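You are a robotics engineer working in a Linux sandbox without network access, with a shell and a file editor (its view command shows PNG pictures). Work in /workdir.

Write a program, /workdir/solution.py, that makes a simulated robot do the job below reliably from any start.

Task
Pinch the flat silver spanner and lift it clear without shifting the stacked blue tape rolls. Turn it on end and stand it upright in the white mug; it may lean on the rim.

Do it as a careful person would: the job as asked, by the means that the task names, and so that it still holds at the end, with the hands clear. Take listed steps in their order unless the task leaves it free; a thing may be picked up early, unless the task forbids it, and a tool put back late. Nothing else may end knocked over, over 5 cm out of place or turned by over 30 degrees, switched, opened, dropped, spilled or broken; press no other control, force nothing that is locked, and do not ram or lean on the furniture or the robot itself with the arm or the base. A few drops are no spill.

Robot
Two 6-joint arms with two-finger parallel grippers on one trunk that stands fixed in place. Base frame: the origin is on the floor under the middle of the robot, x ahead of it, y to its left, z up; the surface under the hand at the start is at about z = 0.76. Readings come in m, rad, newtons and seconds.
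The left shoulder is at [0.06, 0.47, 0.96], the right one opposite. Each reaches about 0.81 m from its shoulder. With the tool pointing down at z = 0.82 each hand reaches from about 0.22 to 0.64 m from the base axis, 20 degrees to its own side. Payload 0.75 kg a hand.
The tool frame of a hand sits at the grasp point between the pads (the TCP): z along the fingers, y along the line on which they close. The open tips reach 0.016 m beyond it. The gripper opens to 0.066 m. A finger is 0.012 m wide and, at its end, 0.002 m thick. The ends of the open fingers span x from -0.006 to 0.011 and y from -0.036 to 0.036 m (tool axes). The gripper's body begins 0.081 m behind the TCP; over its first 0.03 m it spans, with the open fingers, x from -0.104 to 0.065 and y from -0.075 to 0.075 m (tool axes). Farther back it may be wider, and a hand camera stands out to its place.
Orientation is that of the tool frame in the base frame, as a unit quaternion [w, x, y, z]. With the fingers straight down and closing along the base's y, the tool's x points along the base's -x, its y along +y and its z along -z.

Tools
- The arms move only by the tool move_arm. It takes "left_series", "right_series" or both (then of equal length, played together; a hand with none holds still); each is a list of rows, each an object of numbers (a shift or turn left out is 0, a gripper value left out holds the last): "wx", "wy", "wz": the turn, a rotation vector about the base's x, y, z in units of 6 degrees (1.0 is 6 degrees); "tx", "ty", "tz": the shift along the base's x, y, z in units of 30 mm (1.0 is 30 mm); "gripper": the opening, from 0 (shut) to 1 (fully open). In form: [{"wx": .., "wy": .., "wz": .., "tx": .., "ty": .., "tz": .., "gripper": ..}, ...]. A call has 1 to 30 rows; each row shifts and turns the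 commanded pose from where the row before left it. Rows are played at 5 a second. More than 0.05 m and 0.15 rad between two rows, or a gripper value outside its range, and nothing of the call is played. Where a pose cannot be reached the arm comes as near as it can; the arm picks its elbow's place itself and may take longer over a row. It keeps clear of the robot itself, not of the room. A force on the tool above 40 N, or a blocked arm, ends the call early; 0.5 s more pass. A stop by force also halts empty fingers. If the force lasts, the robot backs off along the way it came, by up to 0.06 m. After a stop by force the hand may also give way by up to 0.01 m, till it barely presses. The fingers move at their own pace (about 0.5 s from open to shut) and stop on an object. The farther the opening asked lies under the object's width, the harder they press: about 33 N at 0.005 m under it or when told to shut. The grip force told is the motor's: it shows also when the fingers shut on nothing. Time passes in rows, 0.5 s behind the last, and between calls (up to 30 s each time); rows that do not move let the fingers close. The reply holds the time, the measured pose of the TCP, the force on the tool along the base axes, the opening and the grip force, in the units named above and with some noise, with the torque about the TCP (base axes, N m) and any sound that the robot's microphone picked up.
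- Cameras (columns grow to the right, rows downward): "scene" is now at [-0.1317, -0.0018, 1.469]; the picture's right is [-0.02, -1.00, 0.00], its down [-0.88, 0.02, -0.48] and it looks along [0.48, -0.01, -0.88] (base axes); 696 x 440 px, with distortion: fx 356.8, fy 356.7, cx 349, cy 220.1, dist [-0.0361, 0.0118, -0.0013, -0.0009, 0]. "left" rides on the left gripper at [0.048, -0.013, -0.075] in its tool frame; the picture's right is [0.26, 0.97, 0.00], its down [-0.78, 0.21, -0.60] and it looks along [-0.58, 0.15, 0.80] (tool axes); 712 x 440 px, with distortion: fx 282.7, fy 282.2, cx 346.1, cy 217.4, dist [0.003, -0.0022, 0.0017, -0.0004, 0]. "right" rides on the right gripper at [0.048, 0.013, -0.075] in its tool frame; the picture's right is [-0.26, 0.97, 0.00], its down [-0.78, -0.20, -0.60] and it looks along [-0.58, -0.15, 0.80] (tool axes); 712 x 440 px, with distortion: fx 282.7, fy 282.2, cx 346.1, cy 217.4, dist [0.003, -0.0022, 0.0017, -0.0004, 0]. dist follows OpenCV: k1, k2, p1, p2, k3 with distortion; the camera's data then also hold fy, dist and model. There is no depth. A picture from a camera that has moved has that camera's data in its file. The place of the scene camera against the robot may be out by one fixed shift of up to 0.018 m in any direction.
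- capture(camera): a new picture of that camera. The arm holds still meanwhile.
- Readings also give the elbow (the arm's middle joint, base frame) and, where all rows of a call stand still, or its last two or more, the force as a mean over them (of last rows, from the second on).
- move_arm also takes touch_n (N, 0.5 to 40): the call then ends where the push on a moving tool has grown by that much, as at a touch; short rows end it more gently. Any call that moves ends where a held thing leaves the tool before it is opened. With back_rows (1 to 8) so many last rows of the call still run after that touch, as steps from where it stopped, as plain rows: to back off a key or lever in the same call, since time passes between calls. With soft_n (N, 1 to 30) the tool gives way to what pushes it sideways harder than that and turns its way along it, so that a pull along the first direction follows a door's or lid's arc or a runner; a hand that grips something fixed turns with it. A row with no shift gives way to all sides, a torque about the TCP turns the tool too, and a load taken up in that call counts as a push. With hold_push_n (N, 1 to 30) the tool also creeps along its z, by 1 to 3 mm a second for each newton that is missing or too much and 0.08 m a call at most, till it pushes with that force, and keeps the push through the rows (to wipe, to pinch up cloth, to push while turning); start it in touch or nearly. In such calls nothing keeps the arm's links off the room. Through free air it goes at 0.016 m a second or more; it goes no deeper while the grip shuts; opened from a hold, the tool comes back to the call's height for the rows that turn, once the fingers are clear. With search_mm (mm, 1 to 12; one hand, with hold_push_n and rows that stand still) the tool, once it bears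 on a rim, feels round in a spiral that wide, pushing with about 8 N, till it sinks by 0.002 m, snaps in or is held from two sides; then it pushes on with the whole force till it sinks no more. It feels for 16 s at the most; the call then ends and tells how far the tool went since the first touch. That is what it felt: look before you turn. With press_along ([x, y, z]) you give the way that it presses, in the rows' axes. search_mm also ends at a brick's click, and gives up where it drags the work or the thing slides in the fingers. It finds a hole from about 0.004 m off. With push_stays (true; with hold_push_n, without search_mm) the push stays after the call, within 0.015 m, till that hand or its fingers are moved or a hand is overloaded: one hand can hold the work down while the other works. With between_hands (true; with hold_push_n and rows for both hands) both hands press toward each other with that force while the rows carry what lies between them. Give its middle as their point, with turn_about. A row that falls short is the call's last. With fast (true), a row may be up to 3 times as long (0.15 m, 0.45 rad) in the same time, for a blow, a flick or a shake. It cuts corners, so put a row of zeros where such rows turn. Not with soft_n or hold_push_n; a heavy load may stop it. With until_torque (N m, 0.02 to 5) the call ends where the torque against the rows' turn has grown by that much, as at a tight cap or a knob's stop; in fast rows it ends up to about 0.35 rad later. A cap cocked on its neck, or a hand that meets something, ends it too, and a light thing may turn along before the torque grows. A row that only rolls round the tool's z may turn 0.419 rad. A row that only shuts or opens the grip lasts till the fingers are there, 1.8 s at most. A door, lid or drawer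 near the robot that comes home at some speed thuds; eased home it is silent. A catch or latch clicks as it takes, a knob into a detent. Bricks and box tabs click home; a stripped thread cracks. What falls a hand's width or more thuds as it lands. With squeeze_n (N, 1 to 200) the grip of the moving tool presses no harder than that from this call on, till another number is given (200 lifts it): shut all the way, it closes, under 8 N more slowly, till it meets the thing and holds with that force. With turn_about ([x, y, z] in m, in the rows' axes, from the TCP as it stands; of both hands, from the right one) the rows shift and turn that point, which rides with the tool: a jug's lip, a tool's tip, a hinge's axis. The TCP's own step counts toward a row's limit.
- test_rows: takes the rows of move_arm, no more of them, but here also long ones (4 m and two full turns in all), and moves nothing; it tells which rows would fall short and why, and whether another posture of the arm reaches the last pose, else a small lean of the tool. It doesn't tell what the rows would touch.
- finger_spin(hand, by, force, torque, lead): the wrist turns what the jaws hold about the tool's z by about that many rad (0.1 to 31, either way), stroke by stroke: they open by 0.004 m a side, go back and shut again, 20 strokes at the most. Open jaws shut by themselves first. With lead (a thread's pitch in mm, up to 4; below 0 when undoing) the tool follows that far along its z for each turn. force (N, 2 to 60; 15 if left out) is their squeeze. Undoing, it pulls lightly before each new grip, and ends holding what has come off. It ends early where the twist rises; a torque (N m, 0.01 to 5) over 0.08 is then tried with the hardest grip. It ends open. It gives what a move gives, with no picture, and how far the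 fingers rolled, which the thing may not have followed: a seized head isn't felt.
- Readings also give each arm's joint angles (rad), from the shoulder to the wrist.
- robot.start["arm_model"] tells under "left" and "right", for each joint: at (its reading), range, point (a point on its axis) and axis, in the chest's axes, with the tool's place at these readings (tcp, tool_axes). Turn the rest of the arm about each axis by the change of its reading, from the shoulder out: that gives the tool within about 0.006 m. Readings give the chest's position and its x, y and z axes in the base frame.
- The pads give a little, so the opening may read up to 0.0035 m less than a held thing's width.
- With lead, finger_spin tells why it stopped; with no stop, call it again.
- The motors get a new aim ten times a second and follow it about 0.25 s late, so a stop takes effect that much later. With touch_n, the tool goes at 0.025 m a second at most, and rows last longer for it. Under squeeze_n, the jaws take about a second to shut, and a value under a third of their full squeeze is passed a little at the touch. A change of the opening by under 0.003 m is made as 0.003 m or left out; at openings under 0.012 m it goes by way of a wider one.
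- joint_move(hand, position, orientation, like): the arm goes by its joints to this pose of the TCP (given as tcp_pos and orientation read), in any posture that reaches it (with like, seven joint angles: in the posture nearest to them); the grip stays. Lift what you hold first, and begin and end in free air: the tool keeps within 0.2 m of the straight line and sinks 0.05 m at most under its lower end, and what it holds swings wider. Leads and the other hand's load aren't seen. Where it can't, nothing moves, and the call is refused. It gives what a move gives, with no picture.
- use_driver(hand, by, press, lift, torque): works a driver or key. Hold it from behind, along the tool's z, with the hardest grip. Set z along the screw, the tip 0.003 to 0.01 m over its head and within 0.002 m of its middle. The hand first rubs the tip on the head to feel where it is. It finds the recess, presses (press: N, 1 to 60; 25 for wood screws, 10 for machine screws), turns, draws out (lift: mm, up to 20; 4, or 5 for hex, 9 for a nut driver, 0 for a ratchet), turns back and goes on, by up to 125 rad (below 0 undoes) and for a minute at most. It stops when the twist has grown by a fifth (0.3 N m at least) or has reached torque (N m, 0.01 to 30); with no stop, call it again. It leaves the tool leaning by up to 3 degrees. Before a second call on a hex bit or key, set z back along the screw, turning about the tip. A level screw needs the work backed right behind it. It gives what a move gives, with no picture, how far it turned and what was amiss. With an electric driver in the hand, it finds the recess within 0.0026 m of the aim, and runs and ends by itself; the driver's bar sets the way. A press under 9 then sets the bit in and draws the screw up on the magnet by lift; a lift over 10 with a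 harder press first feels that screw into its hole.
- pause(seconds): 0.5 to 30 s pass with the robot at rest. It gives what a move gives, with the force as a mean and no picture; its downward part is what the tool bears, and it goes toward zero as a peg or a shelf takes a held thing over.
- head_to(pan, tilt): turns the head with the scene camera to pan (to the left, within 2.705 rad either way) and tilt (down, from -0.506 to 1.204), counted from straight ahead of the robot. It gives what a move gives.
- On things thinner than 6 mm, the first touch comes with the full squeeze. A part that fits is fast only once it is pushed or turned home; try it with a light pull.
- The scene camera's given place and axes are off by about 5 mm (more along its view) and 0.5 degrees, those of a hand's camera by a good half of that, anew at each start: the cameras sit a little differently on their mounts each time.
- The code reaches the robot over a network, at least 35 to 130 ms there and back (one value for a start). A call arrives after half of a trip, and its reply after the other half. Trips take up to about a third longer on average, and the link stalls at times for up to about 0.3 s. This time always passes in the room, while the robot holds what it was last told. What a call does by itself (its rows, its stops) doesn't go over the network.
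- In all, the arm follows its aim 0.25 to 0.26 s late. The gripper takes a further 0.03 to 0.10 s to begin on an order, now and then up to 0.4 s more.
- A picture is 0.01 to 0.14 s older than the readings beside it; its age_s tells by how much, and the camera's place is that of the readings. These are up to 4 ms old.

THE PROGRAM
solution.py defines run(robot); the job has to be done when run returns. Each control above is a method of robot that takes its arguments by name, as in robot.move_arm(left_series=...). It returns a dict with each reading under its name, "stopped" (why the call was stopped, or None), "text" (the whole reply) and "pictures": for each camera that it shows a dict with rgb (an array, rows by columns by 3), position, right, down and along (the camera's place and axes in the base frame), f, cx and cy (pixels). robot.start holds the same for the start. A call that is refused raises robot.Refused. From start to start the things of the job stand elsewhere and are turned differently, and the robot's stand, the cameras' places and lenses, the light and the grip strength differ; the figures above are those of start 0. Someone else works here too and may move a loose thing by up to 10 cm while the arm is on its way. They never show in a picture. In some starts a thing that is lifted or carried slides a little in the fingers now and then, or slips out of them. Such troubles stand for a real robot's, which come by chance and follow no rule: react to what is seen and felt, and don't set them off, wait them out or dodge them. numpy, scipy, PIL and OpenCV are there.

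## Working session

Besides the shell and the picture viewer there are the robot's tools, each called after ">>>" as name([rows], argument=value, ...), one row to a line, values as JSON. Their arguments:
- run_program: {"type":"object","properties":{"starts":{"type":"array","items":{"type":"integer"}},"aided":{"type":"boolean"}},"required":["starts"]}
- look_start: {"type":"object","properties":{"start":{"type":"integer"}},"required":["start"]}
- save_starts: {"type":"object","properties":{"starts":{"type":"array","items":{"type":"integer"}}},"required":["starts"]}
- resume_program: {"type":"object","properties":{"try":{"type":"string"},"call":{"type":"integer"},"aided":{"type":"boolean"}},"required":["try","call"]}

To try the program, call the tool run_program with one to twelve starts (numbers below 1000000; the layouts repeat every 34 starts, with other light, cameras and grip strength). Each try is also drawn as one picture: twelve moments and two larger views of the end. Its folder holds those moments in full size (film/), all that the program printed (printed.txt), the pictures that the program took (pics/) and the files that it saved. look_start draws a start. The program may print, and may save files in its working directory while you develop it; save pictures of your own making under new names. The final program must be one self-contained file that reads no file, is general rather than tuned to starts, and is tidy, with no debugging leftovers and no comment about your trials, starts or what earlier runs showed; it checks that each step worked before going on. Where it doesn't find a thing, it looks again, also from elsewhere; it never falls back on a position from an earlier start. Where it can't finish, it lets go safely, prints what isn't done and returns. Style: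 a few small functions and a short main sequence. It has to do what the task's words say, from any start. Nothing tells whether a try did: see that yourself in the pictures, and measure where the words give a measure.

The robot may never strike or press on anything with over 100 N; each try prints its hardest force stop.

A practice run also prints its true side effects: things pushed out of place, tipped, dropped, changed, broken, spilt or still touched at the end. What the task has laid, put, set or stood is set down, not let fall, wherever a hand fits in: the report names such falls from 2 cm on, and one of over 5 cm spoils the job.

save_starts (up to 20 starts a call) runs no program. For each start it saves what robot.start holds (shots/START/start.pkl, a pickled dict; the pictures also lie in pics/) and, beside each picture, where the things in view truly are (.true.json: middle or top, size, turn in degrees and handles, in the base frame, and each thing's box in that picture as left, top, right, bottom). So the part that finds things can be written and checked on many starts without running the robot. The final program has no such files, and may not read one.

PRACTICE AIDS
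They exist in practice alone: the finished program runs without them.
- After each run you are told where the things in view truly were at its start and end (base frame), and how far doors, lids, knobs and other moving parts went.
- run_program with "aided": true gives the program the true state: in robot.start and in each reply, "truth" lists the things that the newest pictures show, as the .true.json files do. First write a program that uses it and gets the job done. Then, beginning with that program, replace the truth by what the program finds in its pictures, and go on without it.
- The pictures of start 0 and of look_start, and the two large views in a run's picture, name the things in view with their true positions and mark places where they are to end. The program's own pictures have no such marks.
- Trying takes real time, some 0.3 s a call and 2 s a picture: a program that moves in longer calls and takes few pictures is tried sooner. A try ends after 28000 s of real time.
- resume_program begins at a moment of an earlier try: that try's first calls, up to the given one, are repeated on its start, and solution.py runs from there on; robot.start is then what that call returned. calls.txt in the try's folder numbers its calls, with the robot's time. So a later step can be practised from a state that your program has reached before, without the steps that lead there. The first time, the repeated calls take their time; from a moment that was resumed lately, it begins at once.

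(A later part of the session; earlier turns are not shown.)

```bash
cd /workdir; ls; ls dev src; wc -l src/*; cat src/a_vision.py
```

```text
camerr.py
dev
m0.png
m1.png
pics
runs
shots
solution.py
src
start0
tab.py
dev:
L.py
V.py
build.sh
c_job_v1.py
c_job_v2.py
e2.py
e3.py
e4.py
e5.py
e6.py
e7.py
e8.py
e9.py
hook.py
inh.py
kin.py
lib0.py
mont.py
q1.py
q2.py
q3.py
q4.py
t1.py
t10.py
t11.py
t12.py
t13.py
t14.py
t15.py
t16.py
t17.py
t18.py
t19.py
t2.py
t20.py
t21.py
t22.py
t23.py
t3.py
t4.py
t5.py
t6.py
t7.py
t8.py
t9.py
tagm.py
u.py
vis0.py

src:
a_vision.py
b_arm.py
c_job.py
prog.py
  236 src/a_vision.py
  175 src/b_arm.py
  271 src/c_job.py
  682 src/prog.py
 1364 total
"""Pinch the spanner off the tape rolls, turn it on end and stand it in the mug."""
from collections import namedtuple
from contextlib import suppress
from copy import copy
from itertools import product

import cv2
import numpy as np
from scipy.spatial.transform import Rotation

# Sizes in metres.
TABLE = 0.76
TAPE_TOP, TAPE_RADIUS = TABLE + 0.05, 0.056
MUG_RIM, MUG_DEPTH, MUG_RADIUS = TABLE + 0.095, 0.088, 0.039
HALF_LENGTH = 0.092
TIP = np.array([-0.0015, 0, 0.0165])  # the lower corner of the fingertips, in the tool frame

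X, Y, UP = np.eye(3)
DEG = np.pi / 180
Pose = namedtuple("Pose", "p R")
BENCH, BENCH_HALF = Pose(0.46 * X, np.eye(3)), (0.26, 0.5)  # the area that is searched


class Setback(Exception):
    """A step did not work."""


def unit(v):
    return v / np.linalg.norm(v, axis=-1, keepdims=True)


def turn(rotvec):
    return Rotation.from_rotvec(rotvec).as_matrix()


def turn_between(a, b):
    return Rotation.from_matrix(b @ a.T).as_rotvec()


def frame(z, x):
    """Axes with the given z, and x as near to the given x as it can be."""
    z = unit(z)
    x = unit(x - z * (x @ z))
    return np.column_stack([x, np.cross(z, x), z])


# ---------------------------------------------------------------- shapes

# edges: rows of (point, tangent, half thickness); inside and outside: points on and beside the thing.
Shape = namedtuple("Shape", "edges inside outside")


def stroke(corners, half=0.0, spacing=0.003):
    """Edge points along a line that runs anticlockwise round the material."""
    corners = np.array(corners, float)
    run = np.r_[0, np.cumsum(np.linalg.norm(np.diff(corners, axis=0), axis=1))]
    at = np.linspace(0, run[-1], max(3, round(run[-1] / spacing)) + 1)
    line = np.column_stack([np.interp(at, run, c) for c in corners.T])
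    return np.c_[(line[1:] + line[:-1]) / 2, unit(np.diff(line, axis=0)), np.full(len(at) - 1, half)]


def arc(radius, x=0.0, z=0.0, start=0, end=360, count=60):
    a = np.linspace(start, end, count) * DEG
    return np.c_[x + radius * np.cos(a), radius * np.sin(a), np.full(count, z)]


def spanner_shape():
    """Flat in the xy plane, with the open jaw toward +x and the ring toward -x."""
    side = np.array([[-69, 7.4, 0], [-60, 6.6, 0], [-40, 6.3, 0], [0, 6.5, 0], [25, 6.8, 0],
                     [42, 7.3, 0], [53, 8.2, 0], [63, 9.8, 0]]) / 1000
    edges = [stroke(side * [1, -1, 1], 0.001), stroke(side[::-1], 0.001),
             stroke(arc(0.0158, 0.0775, 0, 42, 142), 0.003, 0.002), stroke(arc(0.0158, 0.0775, 0, 218, 318), 0.003, 0.002),
             stroke([[0.072, -0.004, 0], [0.072, 0.004, 0]][::-1], 0.003, 0.002),
             stroke(arc(0.0112, -0.0805, 0, 40, 320), 0.004, 0.002), stroke(arc(0.0075, -0.0805)[::-1], 0.004, 0.003)]
    xs = np.linspace(-0.068, 0.068, 18)
    inside = [(x, 0, 0) for x in xs] + [(0.08, 0.012, 0), (0.08, -0.012, 0)]
    outside = [(x, y, 0) for x in xs[:-2] for y in (-0.014, 0.014)] + [(0.085, 0, 0), (-0.0805, 0, 0), (0.1, 0, 0), (-0.1, 0, 0)]
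    return Shape(np.vstack(edges), inside, outside)


def finger_shape():
    """The ends of the open fingers in the tool frame."""
    edges, inside = [], []
    for s in (-1, 1):
        top, low = np.array([0.0085, s * 0.0327, 0.0165]), np.array([-0.0015, s * 0.0327, 0.0165])
        outer, inner = 0.02 * np.array([0.17, s * 0.495, -1]), 0.02 * np.array([-0.3, s * 0.11, -1])
        edges += [stroke(line, 0, 0.001) for line in ([top, low], [top, top + outer], [low, low + inner])]
        inside += [(top + low + k * (outer + inner)) / 2 for k in (0.15, 0.3, 0.5, 0.8)]
    return Shape(np.vstack(edges), inside, [(0.003, s * 0.028, 0.0165) for s in (-1, 1)])


def stretch(shape, start, end):
    """The part of a shape between two values of x."""
    return Shape(*(points[(points[:, 0] > start) & (points[:, 0] < end)] for points in map(np.array, shape)))


SPANNER = spanner_shape()
JAW_END, NECK = stretch(SPANNER, 0.02, 0.11), stretch(SPANNER, 0.012, 0.058)
FINGERS = finger_shape()
TAPE = Shape(np.vstack([stroke(arc(r), 0, 0.006) for r in (TAPE_RADIUS, 0.041, 0.038)]),
             arc(0.0485, count=30), np.r_[arc(0.028, count=12), arc(0.08, count=12)])
MUG = Shape(np.vstack([stroke(arc(r), 0, 0.005) for r in (MUG_RADIUS, 0.035)]),
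            np.r_[arc(0.037, count=20), arc(0.02, count=8), arc(0.028, z=-0.06, count=12)], arc(0.055, count=24))


# ---------------------------------------------------------------- vision

class View:
    """One picture with its camera; scores how well a shape at some pose explains it."""

    def __init__(self, picture):
        self.lens = picture
        self.centre = np.array(picture["position"], float)
        self.axes = frame(np.array(picture["along"]), np.array(picture["right"]))
        self.rgb = cv2.GaussianBlur(picture["rgb"].astype(np.float32), (0, 0), 0.7)
        self.edges, self.blurred, self.news = self.thin_edges(), {}, None
        self.cones = []  # (axis, cosine) at the lens: only what lies within all of them is heeded
        high, low = self.rgb.max(-1), self.rgb.min(-1)
        level = np.median(high)
        grey = np.clip(1.5 - 4 * (high - low) / (high + 15), 0, 1)
        self.tints = {"grey": grey * np.clip(high / level * 5 - 1, 0, 1),
                      "white": grey * np.clip(low / level * 2 - 0.7, 0, 1),
                      "blue": np.clip(4 * (self.rgb[..., 2] - self.rgb[..., 0]) / (high + 15), 0, 1),
                      "dark": np.clip(2 - 2 * high / level, 0, 1)}

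    def thin_edges(self):
        """Edge ridges, each pixel holding its strength times (cos, sin) of twice its direction."""
        root = np.sqrt(self.rgb + 8)
        gx, gy = cv2.Sobel(root, -1, 1, 0), cv2.Sobel(root, -1, 0, 1)
        a, b = (gx * gx - gy * gy).sum(-1), (2 * gx * gy).sum(-1)
        strength, angle = (a * a + b * b) ** 0.25, np.arctan2(b, a)
        rows, cols = np.indices(a.shape, np.float32)
        dx, dy = np.cos(angle / 2), np.sin(angle / 2)
        beside = [cv2.remap(strength, cols + s * dx, rows + s * dy, cv2.INTER_LINEAR) for s in (-1, 1)]
        noise = np.median(strength)
        weight = np.clip((strength - 1.5 * noise) / (strength + 3 * noise), 0, 1) * (strength >= np.maximum(*beside))
        weight[:2], weight[-2:], weight[:, :2], weight[:, -2:] = 0, 0, 0, 0
        return np.dstack([weight * np.cos(angle), weight * np.sin(angle)])

    def pixels(self, points):
        """Pixel coordinates of points given in the camera's own axes."""
        c = self.lens
        depth = np.maximum(points[..., 2], 1e-3)
        x, y = points[..., 0] / depth, points[..., 1] / depth
        k1, k2, p1, p2, k3 = map(float, c["dist"])
        r = np.minimum(x * x + y * y, 3)
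        gain = 1 + r * (k1 + r * (k2 + r * k3))
        return (np.float32(c["cx"] + c["f"] * (x * gain + 2 * p1 * x * y + p2 * (r + 2 * x * x))),
                np.float32(c["cy"] + c["fy"] * (y * gain + p1 * (r + 2 * y * y) + 2 * p2 * x * y)))

    def sample(self, image, points):
        """The image's values at points in the camera's axes, and which points are in the picture."""
        u, v = self.pixels(points)
        shown = (u > 2) & (u < image.shape[1] - 3) & (v > 2) & (v < image.shape[0] - 3)
        for axis, cosine in self.cones:
            shown &= unit(points) @ (unit(axis) @ self.axes) > cosine
        return cv2.remap(image, u, v, cv2.INTER_LINEAR), shown

    def compare(self, earlier):
        """Make news a copy that shows only what has changed since an earlier view from the same place."""
        change = abs(np.sqrt(self.rgb + 8) - np.sqrt(earlier.rgb + 8)).max(-1)
        new, self.news = np.clip(2 * (change - np.median(change)) - 0.5, 0, 1), copy(self)
        self.news.edges, self.news.blurred = self.edges * cv2.dilate(new, None)[..., None], {}
        self.news.tints = {"grey": new * (0.3 + 0.7 * self.tints["grey"])}

    def beside(self, point, radius):
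        """A copy that leaves out what shows within a radius of a point."""
        view, ray = copy(self), point - self.centre
        view.cones = [(-ray, -np.cos(radius / np.linalg.norm(ray)))]
        return view

    def through_gap(self, tool, width):
        """A copy that keeps to what shows between the lower edges of the nearly shut fingers."""
        view = copy(self)
        corners = {s: tool.p + tool.R @ (TIP + s * width / 2 * Y) - self.centre for s in (-1, 1)}
        view.cones = [(s * np.cross(corner, tool.R @ [-0.3, s * 0.11, -1]), 0) for s, corner in corners.items()]
        return view

    def score(self, shape, tint, p, R, blur):
        """Edge match plus colour match for a batch of poses."""
        if blur not in self.blurred:
            self.blurred[blur] = cv2.GaussianBlur(self.edges, (0, 0), blur) * blur * 2.5
        origin = ((p - self.centre) @ self.axes)[:, None].astype(np.float32)
        basis = (R.transpose(0, 2, 1) @ self.axes).astype(np.float32)
        point, tangent, half = np.split(shape.edges.astype(np.float32), [3, 6], axis=1)
        point, tangent, normal = origin + point @ basis, tangent @ basis, basis[:, 2:]
        if half.any():
            hidden_wall = np.sign((np.cross(tangent, normal) * point).sum(-1, keepdims=True))
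            point = point - hidden_wall * np.sign((normal * origin).sum(-1, keepdims=True)) * half * normal
        dx, dy = (tangent[..., i] * point[..., 2] - point[..., i] * tangent[..., 2] for i in (0, 1))
        seen, shown = self.sample(self.blurred[blur], point)
        match = (seen[..., 0] * (dy * dy - dx * dx) - seen[..., 1] * 2 * dx * dy) / (dx * dx + dy * dy + 1e-12)
        total = (np.clip(match, -0.3, 0.9) * shown).sum(1) / np.maximum(shown.sum(1), 0.5 * shown.shape[1])
        if tint:
            for sign, where in ((0.5, shape.inside), (-0.5, shape.outside)):
                seen, shown = self.sample(self.tints[tint], origin + np.float32(where) @ basis)
                total += sign * (seen * shown).sum(1) / np.maximum(shown.sum(1), 0.5 * shown.shape[1])
        return total


def search(view, shape, tint, poses, count, samples, blurs, pull):
    """The best of a family of poses, and its score; poses maps rows of count numbers in [-1, 1] to poses.

    The search is a random sampling, refined by differential evolution on ever sharper edges.
    """
    def rate(x, blur):
        fits = [view.score(shape, tint, *poses(x[i:i + 2000]), blur) for i in range(0, len(x), 2000)]
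        return np.concatenate(fits) - pull * (x * x).sum(1) - (abs(x).max(1) > 1)

    rng = np.random.default_rng(0)
    crowd = rng.uniform(-1, 1, (samples, count))
    for blur in blurs:
        rates = rate(crowd, blur)
        keep = np.argsort(-rates)[:80]
        crowd, rates = crowd[keep], rates[keep]
        for _ in range(24):
            a, b = rng.integers(80, size=(2, 80))
            stride = 10 ** rng.uniform(-1.7, 0, (80, 1))
            trial = crowd + stride * (crowd[a] - crowd[b] + 0.02 * rng.normal(size=crowd.shape))
            trial[::3] += crowd[rates.argmax()] - crowd[::3]
            trial_rates = rate(trial, blur)
            better = trial_rates > rates
            crowd[better], rates[better] = trial[better], trial_rates[better]
    p, R = poses(crowd[[rates.argmax()]])
    return Pose(p[0], R[0]), view.score(shape, tint, p, R, blurs[-1])[0]


def fit(view, shape, tint, guess, spread, samples=3000, blurs=(5, 2.5, 1.2), pull=0.02):
    """The best pose near a guess; spread bounds the shift (m) and turn (rad) along the guess's own axes."""
    free = np.diag(spread)[np.nonzero(spread)]

    def poses(x):
        x = x @ free
        return guess.p + x[:, :3] @ guess.R.T, guess.R @ Rotation.from_euler("xyz", x[:, 3:]).as_matrix()

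    return search(view, shape, tint, poses, len(free), samples, blurs, pull)
```

```bash
cd /workdir; cat src/b_arm.py
```

```text
# ---------------------------------------------------------------- arms

OPEN, EMPTY = 0.066, 0.0005
WRIST_BEHIND, WRIST_REACH = 0.2, 0.6
JOINTS = [0, 1, 3, 4, 5, 6]


class Rig:
    """The robot's controls and its latest readings."""

    def __init__(self, robot):
        self.robot, self.readings = robot, dict(robot.start)
        self.arms = [Arm(self, "left", 1), Arm(self, "right", -1)]
        self.first_view = None

    def do(self, control, **arguments):
        try:
            reply = getattr(self.robot, control)(**arguments)
        except self.robot.Refused as refusal:
            raise Setback(f"{control} was refused: {refusal}") from None
        self.readings.update(reply)
        return reply

    def picture(self, camera):
        return self.do("capture", camera=camera)["pictures"][camera]

    def overview(self):
        """A view of the bench from the head, compared with the first such view."""
        if not self.first_view:
            self.do("head_to", pan=0.0, tilt=0.9)
        view = View(self.picture("scene"))
        self.first_view = self.first_view or view
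        view.compare(self.first_view)
        return view


class Arm:
    def __init__(self, rig, name, side):
        self.rig, self.name, self.side = rig, name, side
        model = {key: np.array(value) for key, value in rig.readings["arm_model"][name].items()}
        chest = np.array(rig.readings["chest position"])
        self.axes, self.points, self.zero = model["axis"][JOINTS], model["point"][JOINTS] + chest, model["at"][JOINTS]
        self.tool = Pose(model["tcp"] + chest, frame(model["tool_axes"][2], model["tool_axes"][0]))
        self.limits, self.shoulder = model["range"][JOINTS].T, self.points[1]
        self.home = Pose(np.array([0.26, side * 0.40, TABLE + 0.30]), frame(-UP, -X))
        self.lookout = Pose(np.array([0.26, side * 0.08, TABLE + 0.32]), self.home.R)
        self.camera_shift, self.camera_trust = np.zeros(3), 0.7
        self.picked_at = None  # the tool's pose where it took what it holds

    @property
    def pose(self):
        w, *xyz = self.rig.readings[f"{self.name}_orientation"]
        return Pose(np.array(self.rig.readings[f"{self.name}_tcp_pos"]), Rotation.from_quat([*xyz, w]).as_matrix())

    @property
    def joints(self):
        return np.array(self.rig.readings[f"{self.name}_joint angles"])[JOINTS]

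    @property
    def width(self):
        return self.rig.readings[f"{self.name}_grip_width"]

    def forward(self, joints):
        """The tool's pose and its Jacobian."""
        R, t, axes, points = np.eye(3), np.zeros(3), [], []
        for axis, point, step in zip(self.axes, self.points, turn(self.axes * (joints - self.zero)[:, None])):
            axes.append(R @ axis)
            points.append(R @ point + t)
            t, R = t + R @ (point - step @ point), R @ step
        p = R @ self.tool.p + t
        return Pose(p, R @ self.tool.R), np.c_[np.cross(axes, p - np.array(points)), axes].T

    def solve(self, goal, spare=0.0):
        """Joint angles for a pose, clear of the joints' stops and of a straight wrist; else None."""
        if np.linalg.norm(goal.p - WRIST_BEHIND * goal.R[:, 2] - self.shoulder) > WRIST_REACH - spare:
            return None
        joints = self.zero.copy()
        for _ in range(60):
            now, jacobian = self.forward(joints)
            error = np.r_[goal.p - now.p, turn_between(now.R, goal.R)]
            if abs(error).max() < 1e-4:
                break
            step = np.linalg.solve(jacobian.T @ jacobian + 1e-5 * np.eye(6), jacobian.T @ error)
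            joints += step / max(1, abs(step).max() / 0.4)
        if joints[4] < 0:
            joints[3:] = joints[3] + np.pi, -joints[4], joints[5] + np.pi
        joints = (joints + np.pi) % (2 * np.pi) - np.pi
        inside = (joints > self.limits[0] + 0.05).all() and (joints < self.limits[1] - 0.05).all()
        return joints if abs(error).max() < 1e-3 and inside and joints[4] > 0.3 else None

    def reaches(self, poses, spare):
        """Whether the arm can pass through these poses without a flip of the wrist, with so much reach to spare."""
        postures = [self.solve(pose, spare) for pose in poses]
        return all(q is not None and abs(q - postures[0]).max() < 1.2 for q in postures)

    def play(self, steps, opening=None):
        """Send (shift, turn) steps as rows."""
        rows = [dict(zip(("tx", "ty", "tz", "wx", "wy", "wz"), map(float, [*shift / 0.03, *spin / (6 * DEG)])))
                for shift, spin in steps]
        if opening is not None:
            rows[0]["gripper"] = opening / OPEN
        for first in range(0, len(rows), 30):
            stopped = self.rig.do("move_arm", **{f"{self.name}_series": rows[first:first + 30]})["stopped"]
            if stopped:
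                raise Setback(f"the {self.name} arm was stopped: {stopped}")

    def step(self, shift, spin=np.zeros(3), pace=0.02, opening=None):
        count = int(max(np.linalg.norm(shift) / pace, np.linalg.norm(spin) / 0.1)) + 1
        self.play([(shift / count, spin / count)] * count, opening)

    def move(self, goal, slack=0.003, pace=0.02, tries=5):
        """Go straight to a pose, aiming anew until the soft joints have got there."""
        for _ in range(tries):
            shift, spin = goal.p - self.pose.p, turn_between(self.pose.R, goal.R)
            if np.linalg.norm(shift) < slack and np.linalg.norm(spin) < 10 * slack:
                return
            self.step(shift, spin, pace)

    def travel(self, goal, opening=None):
        """Go far, well above the table, by turning all joints evenly."""
        start, end = self.joints, self.solve(goal)
        if end is None:
            raise Setback(f"the {self.name} arm cannot reach {goal.p.round(2)}")
        for count in range(1, 120):
            path = [self.forward(q)[0] for q in np.linspace(start, end, count + 1)]
            steps = [(b.p - a.p, turn_between(a.R, b.R)) for a, b in zip(path, path[1:])]
            if all(np.linalg.norm(shift) < 0.03 and np.linalg.norm(spin) < 0.12 for shift, spin in steps):
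                break
        self.play(steps, opening)
        self.move(goal, slack=0.008)

    def over(self, pose, height):
        """The pose raised by a height, and drawn in toward the shoulder as far as it needs to be reached."""
        inward = unit((self.shoulder - pose.p) * [1, 1, 0])
        choices = [Pose(pose.p + height * UP + by * inward, pose.R) for by in np.arange(0, 0.15, 0.01)]
        return next((choice for choice in choices if self.solve(choice) is not None), choices[0])

    def rise(self, height):
        """Lift the hand to at least this height above the table, at first straight up."""
        if self.pose.p[2] < TAPE_TOP + 0.02:
            self.step(0.05 * UP, pace=0.012)
        if self.pose.p[2] < TABLE + height - 0.02:
            self.step(self.over(self.pose, TABLE + height - self.pose.p[2]).p - self.pose.p)

    def feel_down(self, depth):
        """Sink by this much in small steps, or until something bears the hand."""
        goal, stuck = self.pose.p[2] - depth, 0
        for _ in range(round(depth / 0.003) + 8):
            before = self.pose.p[2]
            if before < goal + 0.0015 or stuck == 2:
                return
            self.step(-0.003 * UP)
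            pressing = self.rig.readings[f"{self.name}_wrist_force"][2] > 4
            stuck = stuck + 1 if pressing and before - self.pose.p[2] < 0.001 else 0

    def grip(self, opening):
        self.play([(np.zeros(3), np.zeros(3))] * 3, opening)

    def park(self):
        if np.linalg.norm(self.pose.p - self.home.p) > 0.03:
            self.rise(0.24)
            self.travel(self.home, OPEN)

    def look(self):
        """A view from the hand's camera, its place corrected by where the open fingertips show."""
        picture, tool = self.rig.picture(self.name), self.pose
        view = View(picture)
        if self.width > OPEN - 0.001:
            tips, match = fit(view, FINGERS, "dark", tool, [0.012, 0.012, 0.012, 0, 0, 0], pull=0.01)
            if match > self.camera_trust:
                self.camera_shift, self.camera_trust = (tool.p - tips.p) @ tool.R, match
        view.centre += tool.R @ self.camera_shift
        return view
```

```bash
cd /workdir; cat src/c_job.py; cat dev/hook.py; cat dev/build.sh; cat dev/L.py; cat dev/V.py
```

```text
# ---------------------------------------------------------------- planning

PINCH = np.array([0.003, 0.0, -0.003])  # where the shank lies between the pads, in the tool frame
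BALANCE = 0.014  # the pinch lies this far from the spanner's middle, toward its heavier open jaw
STRADDLE = 0.027  # the opening with which the fingers go down beside the shank
ON_TAPE = 0.002  # the height of the spanner's middle over the tape that it lies on
HOVER = TAPE_TOP + 0.1  # the height from which the hand first looks at the spanner
TRIES = 5
HAND = np.array([*product((-0.104, -0.02), np.linspace(-0.075, 0.075, 5), (-0.081, -0.111, -0.15)),
                 *product((0.065,), np.linspace(-0.075, 0.075, 5), (-0.081,)), (0, -0.035, -0.04), (0, 0.035, -0.04)])


def raised(pose, height):
    return Pose(pose.p + height * UP, pose.R)


def within(tool, pose):
    return Pose((pose.p - tool.p) @ tool.R, tool.R.T @ pose.R)


def placed(tool, pose):
    return Pose(tool.p + tool.R @ pose.p, tool.R @ pose.R)


def pinch_pose(spanner, tilt):
    """The tool's pose for pinching a lying spanner by its edges, the fingers tilted toward its ring."""
    along, normal = spanner.R[:, 0], spanner.R[:, 2]
    R = frame(-np.sin(tilt) * along - np.cos(tilt) * normal, along)
    return Pose(spanner.p + BALANCE * along - R @ PINCH, R)


def ring(spanner):
    """The tip of the spanner's ring end."""
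    return spanner.p - HALF_LENGTH * spanner.R[:, 0]


def standing_pose(held, foot, ahead, lean):
    """The tool's pose that puts the held spanner's ring at a point, its top leaning ahead."""
    R = frame(np.cos(lean) * UP + np.sin(lean) * ahead, np.cross(ahead, UP)) @ frame(held.R[:, 0], Y).T
    return Pose(foot - R @ ring(held), R)


def clears(tool, top, radius, margin):
    """Whether the hand keeps a margin from an upright cylinder, given by the middle of its top."""
    offsets = tool.p + HAND @ tool.R.T - top
    return ((np.linalg.norm(offsets[:, :2], axis=1) > radius + margin) | (offsets[:, 2] > margin)).all()


def way_in(arm, held, rim, tape, spare=0.0):
    """The tool's poses with the ring over the mug and on its floor.

    The fingers end sloping down into the mug's opening, so that they keep off the rim.
    """
    outward = np.arctan2(*(rim - arm.shoulder)[1::-1])
    for slope, short, swing in product((29, 24, 19), (0, 0.008, 0.016), (32, 42, 22, 14, 55, -22, -32)):
        lean = np.clip(slope * DEG + np.arcsin(held.R[2, 0]), 8 * DEG, 20 * DEG)
        ahead = turn((outward + arm.side * swing * DEG) * UP) @ X
        entry = standing_pose(held, rim - short * ahead + 0.015 * UP, ahead, lean)
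        overhang = (entry.R @ (TIP - ring(held))) @ ahead
        floor = standing_pose(held, rim + max(0.022 - overhang, -0.022) * ahead - MUG_DEPTH * UP, ahead, lean)
        if clears(floor, tape.p, TAPE_RADIUS, 0.025) and arm.reaches([floor, entry, raised(entry, 0.02)], spare):
            return entry, floor
    raise Setback(f"the {arm.name} arm cannot stand the spanner in the mug")


def choose(arms, spanner, mug, tape):
    """An arm, a tilt for its pinch and its pose over the mug, if possible with some reach to spare."""
    for spare, tilt, arm in product((0.04, 0.025, 0.01, 0), np.array([14, 20, 5, 28, 36, -3]) * DEG, arms):
        tool = pinch_pose(spanner, tilt)
        held = within(tool, spanner)
        free = clears(tool, mug.p, MUG_RADIUS, 0.005) and clears(tool, tape.p, TAPE_RADIUS, 0.005)
        if free and arm.reaches([tool, raised(tool, 0.05)], 0.6 * spare):
            with suppress(Setback):
                way_in(arm, held, mug.p, tape, spare)
                return arm, tilt, way_in(arm, held, mug.p, tape)[0]
    raise Setback("neither hand can get at both the spanner and the mug")


# ---------------------------------------------------------------- finding things

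def find_round(view, shape, tint, height):
    """The top of the mug or of the tape anywhere on the bench, or None."""
    top, match = fit(view, shape, tint, raised(BENCH, height), [*BENCH_HALF, 0, 0, 0, 0], 16000, (2.5, 1.2), 0)
    return top if match > 0.65 else None


def fit_standing(view, mug):
    """The best pose of a spanner that has its ring on the mug's floor and leans on the far half of the rim."""
    def poses(x):
        foot = np.c_[0.028 * x[:, :2], np.full(len(x), -MUG_DEPTH)]
        along = unit(0.033 * np.c_[np.cos(1.8 * x[:, 2]), np.sin(1.8 * x[:, 2]), np.zeros(len(x))] - foot)
        angles = np.c_[1.8 * x[:, 3], -np.arcsin(along[:, 2]), np.arctan2(along[:, 1], along[:, 0])]
        return mug.p + foot + HALF_LENGTH * along, Rotation.from_euler("xyz", angles).as_matrix()

    return search(view, JAW_END, "grey", poses, 4, 10000, (2, 1), 0)


def find_spanner(view, mug, tape):
    """The spanner on the tape, in the mug or anywhere on the table, whichever shows most clearly; or None."""
    on_tape = fit(view, SPANNER, "grey", raised(tape, ON_TAPE), [0.04, 0.04, 0, 0, 0, np.pi], 12000, (2, 1), 0)
    on_table = fit(view.news or view, SPANNER, "grey", raised(BENCH, TABLE + 0.005), [*BENCH_HALF, 0, 0, 0, np.pi], 100000, (2, 1), 0)
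    options = [(*on_tape, 0.5), (*on_table, 0.6 if view.news else 0.75)]
    if view.news:
        options.append((*fit_standing(view.news, mug), 0.5))
    spanner, match, least = max(options, key=lambda option: option[1] - option[2])
    return spanner if match > least else None


def lookouts(rig):
    """Views of the bench: from the head and then, while more are wanted, from each hand."""
    yield rig.overview()
    for arm in rig.arms:
        arm.travel(arm.lookout)
        view = arm.look()
        arm.park()
        yield view


def survey(rig):
    """The poses of the spanner, the mug's rim and the tape's top."""
    for view in lookouts(rig):
        tape = find_round(view, TAPE, "blue", TAPE_TOP)
        mug = tape and find_round(view.beside(tape.p, TAPE_RADIUS), MUG, "white", MUG_RIM)
        spanner = mug and find_spanner(view, mug, tape)
        if spanner:
            return spanner, mug, tape
    raise Setback("no camera shows the spanner together with the mug and the tape")


def sight_mug(arm, mug, entry):
    """The rim as this arm finds it, in the posture in which it will set the spanner in."""
    arm.travel(raised(entry, 0.02), OPEN)
    mug, match = fit(arm.look(), MUG, "white", mug, [0.05, 0.05, 0.025, 0.1, 0.1, 0], 6000, (8, 4, 2, 1.2))
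    if match < 0.6:
        raise Setback("the mug is not under the hand")
    return mug


def sight_spanner(arm, spanner, tape, first):
    """The spanner and the tape from the hand's camera. The tape gives the height of a spanner on it."""
    view, doubt = arm.look(), 0.05 if first else 0.015
    if np.isclose(within(tape, spanner).p[2], ON_TAPE):
        seen, _ = fit(view, TAPE, "blue", tape, [doubt, doubt, doubt * 0.6, doubt * 3, doubt * 3, 0], 6000, (8, 4, 2, 1.2))
        spread = [0.025, 0.025, 0, 0, 0, 0.25] if first else [0.001, 0.005, 0, 0, 0, 0.06]
        (spanner, match), tape = fit(view, SPANNER, "grey", placed(seen, within(tape, spanner)), spread), seen
    elif first:
        spanner, match = fit(view, SPANNER, "grey", raised(spanner, 0.02), [0.06, 0.06, 0.045, 0, 0.5, 0.4], 60000, (8, 4, 2, 1.2))
    else:
        spanner, match = fit(view, SPANNER, "grey", spanner, [0.012, 0.012, 0.012, 0, 0.06, 0.06])
    if match < 0.6:
        raise Setback("the spanner is not under the hand")
    return spanner, tape


def check_held(arm, view, held):
    """The spanner's pose in the tool frame, as it shows between the fingers now."""
    if arm.width < EMPTY:
        raise Setback("the spanner has slipped from the pinch")
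    seen, _ = fit(view, SPANNER, None, placed(arm.pose, held), [0.02, 0.003, 0.025, 0.08, 0.45, 0.1], 9000, pull=0.1)
    if view.score(NECK, None, seen.p[None], seen.R[None], 2.5)[0] < 0.38:
        raise Setback("the spanner has swung round in the pinch")
    return within(arm.pose, seen)


def check_mug(arm, view, mug):
    """The rim as it shows through the gap between the fingers; a faint one counts only where it was before."""
    seen, match = fit(view.through_gap(arm.pose, arm.width), MUG, "white", mug, [0.04, 0.04, 0, 0, 0, 0], 3000, (4, 2, 1.2))
    if match < (0.45 if np.linalg.norm(seen.p - mug.p) < 0.01 else 0.6):
        raise Setback("the mug is no longer under the spanner")
    return seen


# ---------------------------------------------------------------- the steps

def straddle(arm, spanner, tape, tilt):
    """Bring the fingers down on both sides of the shank, correcting by eye on the way."""
    tool = pinch_pose(spanner, tilt)
    arm.travel(arm.over(Pose(tool.p + 0.1 * np.tan(tilt + 0.3) * spanner.R[:, 0], tool.R), HOVER - tool.p[2]), OPEN)
    spanner, tape = sight_spanner(arm, spanner, tape, True)
    arm.grip(STRADDLE)
    for height, slack in ((0.06, 0.01), (0.03, 0.003), (0.016, 0.003)):
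        for _ in range(3):
            arm.move(raised(pinch_pose(spanner, tilt), height), slack * 0.7, pace=0.012, tries=3 if height > 0.02 else 1)
            spanner, tape = sight_spanner(arm, spanner, tape, False)
            miss = abs(within(arm.pose, raised(pinch_pose(spanner, tilt), height)).p * [1, 1, 0.6]).max()
            if miss < slack:
                break
        if miss > slack + 0.004:
            raise Setback("the fingers did not get round the spanner")
    arm.feel_down(arm.pose.p[2] - pinch_pose(spanner, tilt).p[2])
    return sight_spanner(arm, spanner, tape, False)


def pinch_and_lift(arm, spanner):
    """Shut the fingers and lift the spanner clear. Returns its pose in the tool frame."""
    lying, in_plane = within(arm.pose, spanner), np.array([1, 0, 1])
    arm.picked_at = arm.pose
    arm.grip(0.0)
    arm.step(0.055 * UP, pace=0.012)
    expected = Pose(lying.p * in_plane, frame(lying.R[:, 2] * in_plane, lying.R[:, 0] * in_plane))
    return check_held(arm, arm.look(), expected)


def turn_over_mug(arm, held, mug, tape):
    """Turn the spanner on end with its ring over the mug. Returns how it is held and the tool's pose to sink to."""
    arm.rise(0.18)
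    arm.travel(raised(way_in(arm, held, mug.p, tape)[0], 0.02))
    for slack in (0.007, 0.007, 0.008, 0.01, 0.012):
        view = arm.look()
        held, mug = check_held(arm, view, held), check_mug(arm, view, mug)
        entry, floor = way_in(arm, held, mug.p, tape)
        if np.linalg.norm((entry.p - arm.pose.p)[:2]) < slack and np.linalg.norm(turn_between(entry.R, arm.pose.R)) < 10 * slack:
            return held, floor
        arm.move(raised(entry, 0.01), slack=0.004)
    raise Setback("the spanner did not come over the mug")


def stand_in_mug(arm, held, floor):
    """Lower the spanner until the mug's floor bears it, let go and draw the hand away."""
    for height in (0.06, 0.008):
        arm.move(raised(floor, height), pace=0.012, tries=2)
        now = check_held(arm, arm.look(), held)
        floor, held = raised(floor, floor.R[2] @ (ring(held) - ring(now))), now
    arm.feel_down(0.025)
    if arm.pose.p[2] > floor.p[2] + 0.02:
        raise Setback("the spanner is caught above the mug's floor")
    arm.step(0.008 * UP)
    arm.picked_at = None
    arm.grip(STRADDLE)
    arm.move(raised(arm.pose, 0.03), slack=0.01, pace=0.008)
    arm.step(-0.07 * floor.R[:, 2] + 0.04 * UP, opening=OPEN)


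def clear_hand(arm):
    """Lay down what the hand still holds where it was picked up, and park the arm."""
    if arm.picked_at and arm.width > EMPTY:
        arm.rise(0.24)
        arm.travel(arm.over(arm.picked_at, HOVER - arm.picked_at.p[2]))
        arm.move(raised(arm.picked_at, 0.015), pace=0.012)
        arm.feel_down(arm.pose.p[2] - arm.picked_at.p[2])
        arm.grip(0.02)
    arm.picked_at = None
    arm.park()


def move_spanner(rig, spanner, mug, tape):
    arm, tilt, entry = choose(rig.arms, spanner, mug, tape)
    mug = sight_mug(arm, mug, entry)
    spanner, tape = straddle(arm, spanner, tape, tilt)
    held = pinch_and_lift(arm, spanner)
    held, floor = turn_over_mug(arm, held, mug, tape)
    stand_in_mug(arm, held, floor)


def run(robot):
    rig = Rig(robot)
    for tries_left in range(TRIES, -1, -1):
        try:
            for arm in rig.arms:
                clear_hand(arm)
            spanner, mug, tape = survey(rig)
            if spanner.R[2, 0] > np.cos(45 * DEG):
                print("Done: the spanner stands in the mug.")
                return
            if tries_left:
                move_spanner(rig, spanner, mug, tape)
        except Setback as setback:
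            print(f"Setback: {setback}.")
    print("Not done: the spanner is not seen standing in the mug.")


# ---- development logging
import pickle as _pk, sys as _sys, traceback as _tb
_LOG=[]; _fit=search; _run=run; _do=Rig.do; _DEV={}
def _who():
    f=_sys._getframe(2); n=[]
    while f:
        if f.f_globals is globals() and not f.f_code.co_name.startswith(('_','<')): n.append(f.f_code.co_name)
        f=f.f_back
    return '/'.join(n[::-1][2:])
def search(view,shape,tint,*a,**k):
    r=_fit(view,shape,tint,*a,**k)
    name=[n for n,s in globals().items() if s is shape][0]
    _LOG.append(dict(kind='fit',who=_who(),shape=name,pic=view.lens,centre=view.centre.copy(),pose=tuple(r[0]),q=float(r[1]))); return r
def _do2(self,control,**a):
    if 'before' in _DEV: _DEV['before'](self,control,a,_who())
    r=_do(self,control,**a); _LOG.append(dict(kind=control,who=_who(),args=a,reply=r))
    if control=='capture' and a['camera']!='scene' and 'truth' in r and _DEV.get('truth',0):
        _LOG.append(dict(kind='capture',who='truth',args=dict(camera='scene'),reply=self.robot.capture(camera='scene')))
    return r
Rig.do=_do2
def run(robot):
    _LOG.append(dict(kind='start',who='',args={},reply=dict(robot.start)))
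    try: _run(robot)
    except Exception as e: print('CRASH',str(e)[:120] if isinstance(e,Setback) else _tb.format_exc()[-400:])
    _pk.dump(_LOG,open('log.pkl','wb'))
cd /workdir; cat src/a_vision.py src/b_arm.py src/c_job.py > src/prog.py; cat src/prog.py "$@" > solution.py
"""log helpers + text summary:  python3 dev/L.py RUN [from] [to]"""
from u import *
import os
def load(d):
    if not os.path.isdir(d): d=sorted(glob.glob('/workdir/runs/'+d+'*'))[-1]
    L=pickle.load(open(d+'/log.pkl','rb')); last={}
    for e in L:
        if 'reply' in e: last={**last,**e['reply']}
        e['last']=last
    return L
def true(e,name):
    for t in e['reply'].get('truth',[]):
        if name in json.dumps(t)[:80]: return t
def hand(e):
    a=e.get('args',{})
    return 'left' if 'left_series' in a else 'right' if 'right_series' in a else None
if __name__=='__main__':
    L=load(sys.argv[1]); a=int(sys.argv[2]) if len(sys.argv)>2 else 0; b=int(sys.argv[3]) if len(sys.argv)>3 else 9999
    h='left'
    for i,e in enumerate(L):
        h=hand(e) or h
        if not a<=i<=b: continue
        who='/'.join(e['who'].split('/')[-2:])
        if e['kind']=='move_arm':
            T=tool(e['last'],h); r=e['reply']
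            print(i,'%.0fs'%r['time'],'/'.join(e['who'].split('/')[-3:-1]),h[0],len(e['args'][h+'_series']),(T.p*1000).round().astype(int),'w%.1f'%(r[h+'_grip_width']*1000),'F',np.round(r[h+'_wrist_force']).astype(int),(r['stopped'] or '')[:60])
        elif e['kind']=='fit':
            T=tool(e['last'],h); P=Pose(*e['pose']); w=within(T,P)
            print(i,'  fit',e['shape'],'q%.2f'%e['q'],(P.p*1000).round().astype(int),'tool',w.p*1000,'axis',(w.R[:,0]*100).round().astype(int) if e['shape']=='SPANNER' else '')
"""python3 V.py cols scale crop RUN:i,j,k RUN:...   draws fits / pictures; crop = x0,y0,x1,y1 or -"""
from L import *
import prog
cols=int(sys.argv[1]); sc=float(sys.argv[2]); crop=None if sys.argv[3]=='-' else [int(int(c)*sc) for c in sys.argv[3].split(',')]
ims=[]
for a in sys.argv[4:]:
    d,idx=a.split(':'); L=load(d)
    for i in idx.split(','):
        raw=i.endswith('r'); e=L[int(i.rstrip('r'))]
        if e['kind']=='fit':
            v=View(e['pic']); v.centre=e['centre']; im=draw(v,[] if raw else [(getattr(prog,e['shape']),Pose(*e['pose']))],sc)
        else: im=draw(View(list(e['reply']['pictures'].values())[-1]),[],sc)
        im=im[:,:int(696*sc)]
        if crop: im=im[crop[1]:crop[3],crop[0]:crop[2]].copy()
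        cv2.putText(im,'%s %s %s'%(d[-7:],i,'q%.2f'%e['q'] if 'q' in e else ''),(4,14),0,.5,(0,255,255),1); ims.append(im)
mont(ims,cols,'/workdir/m0.png')
```

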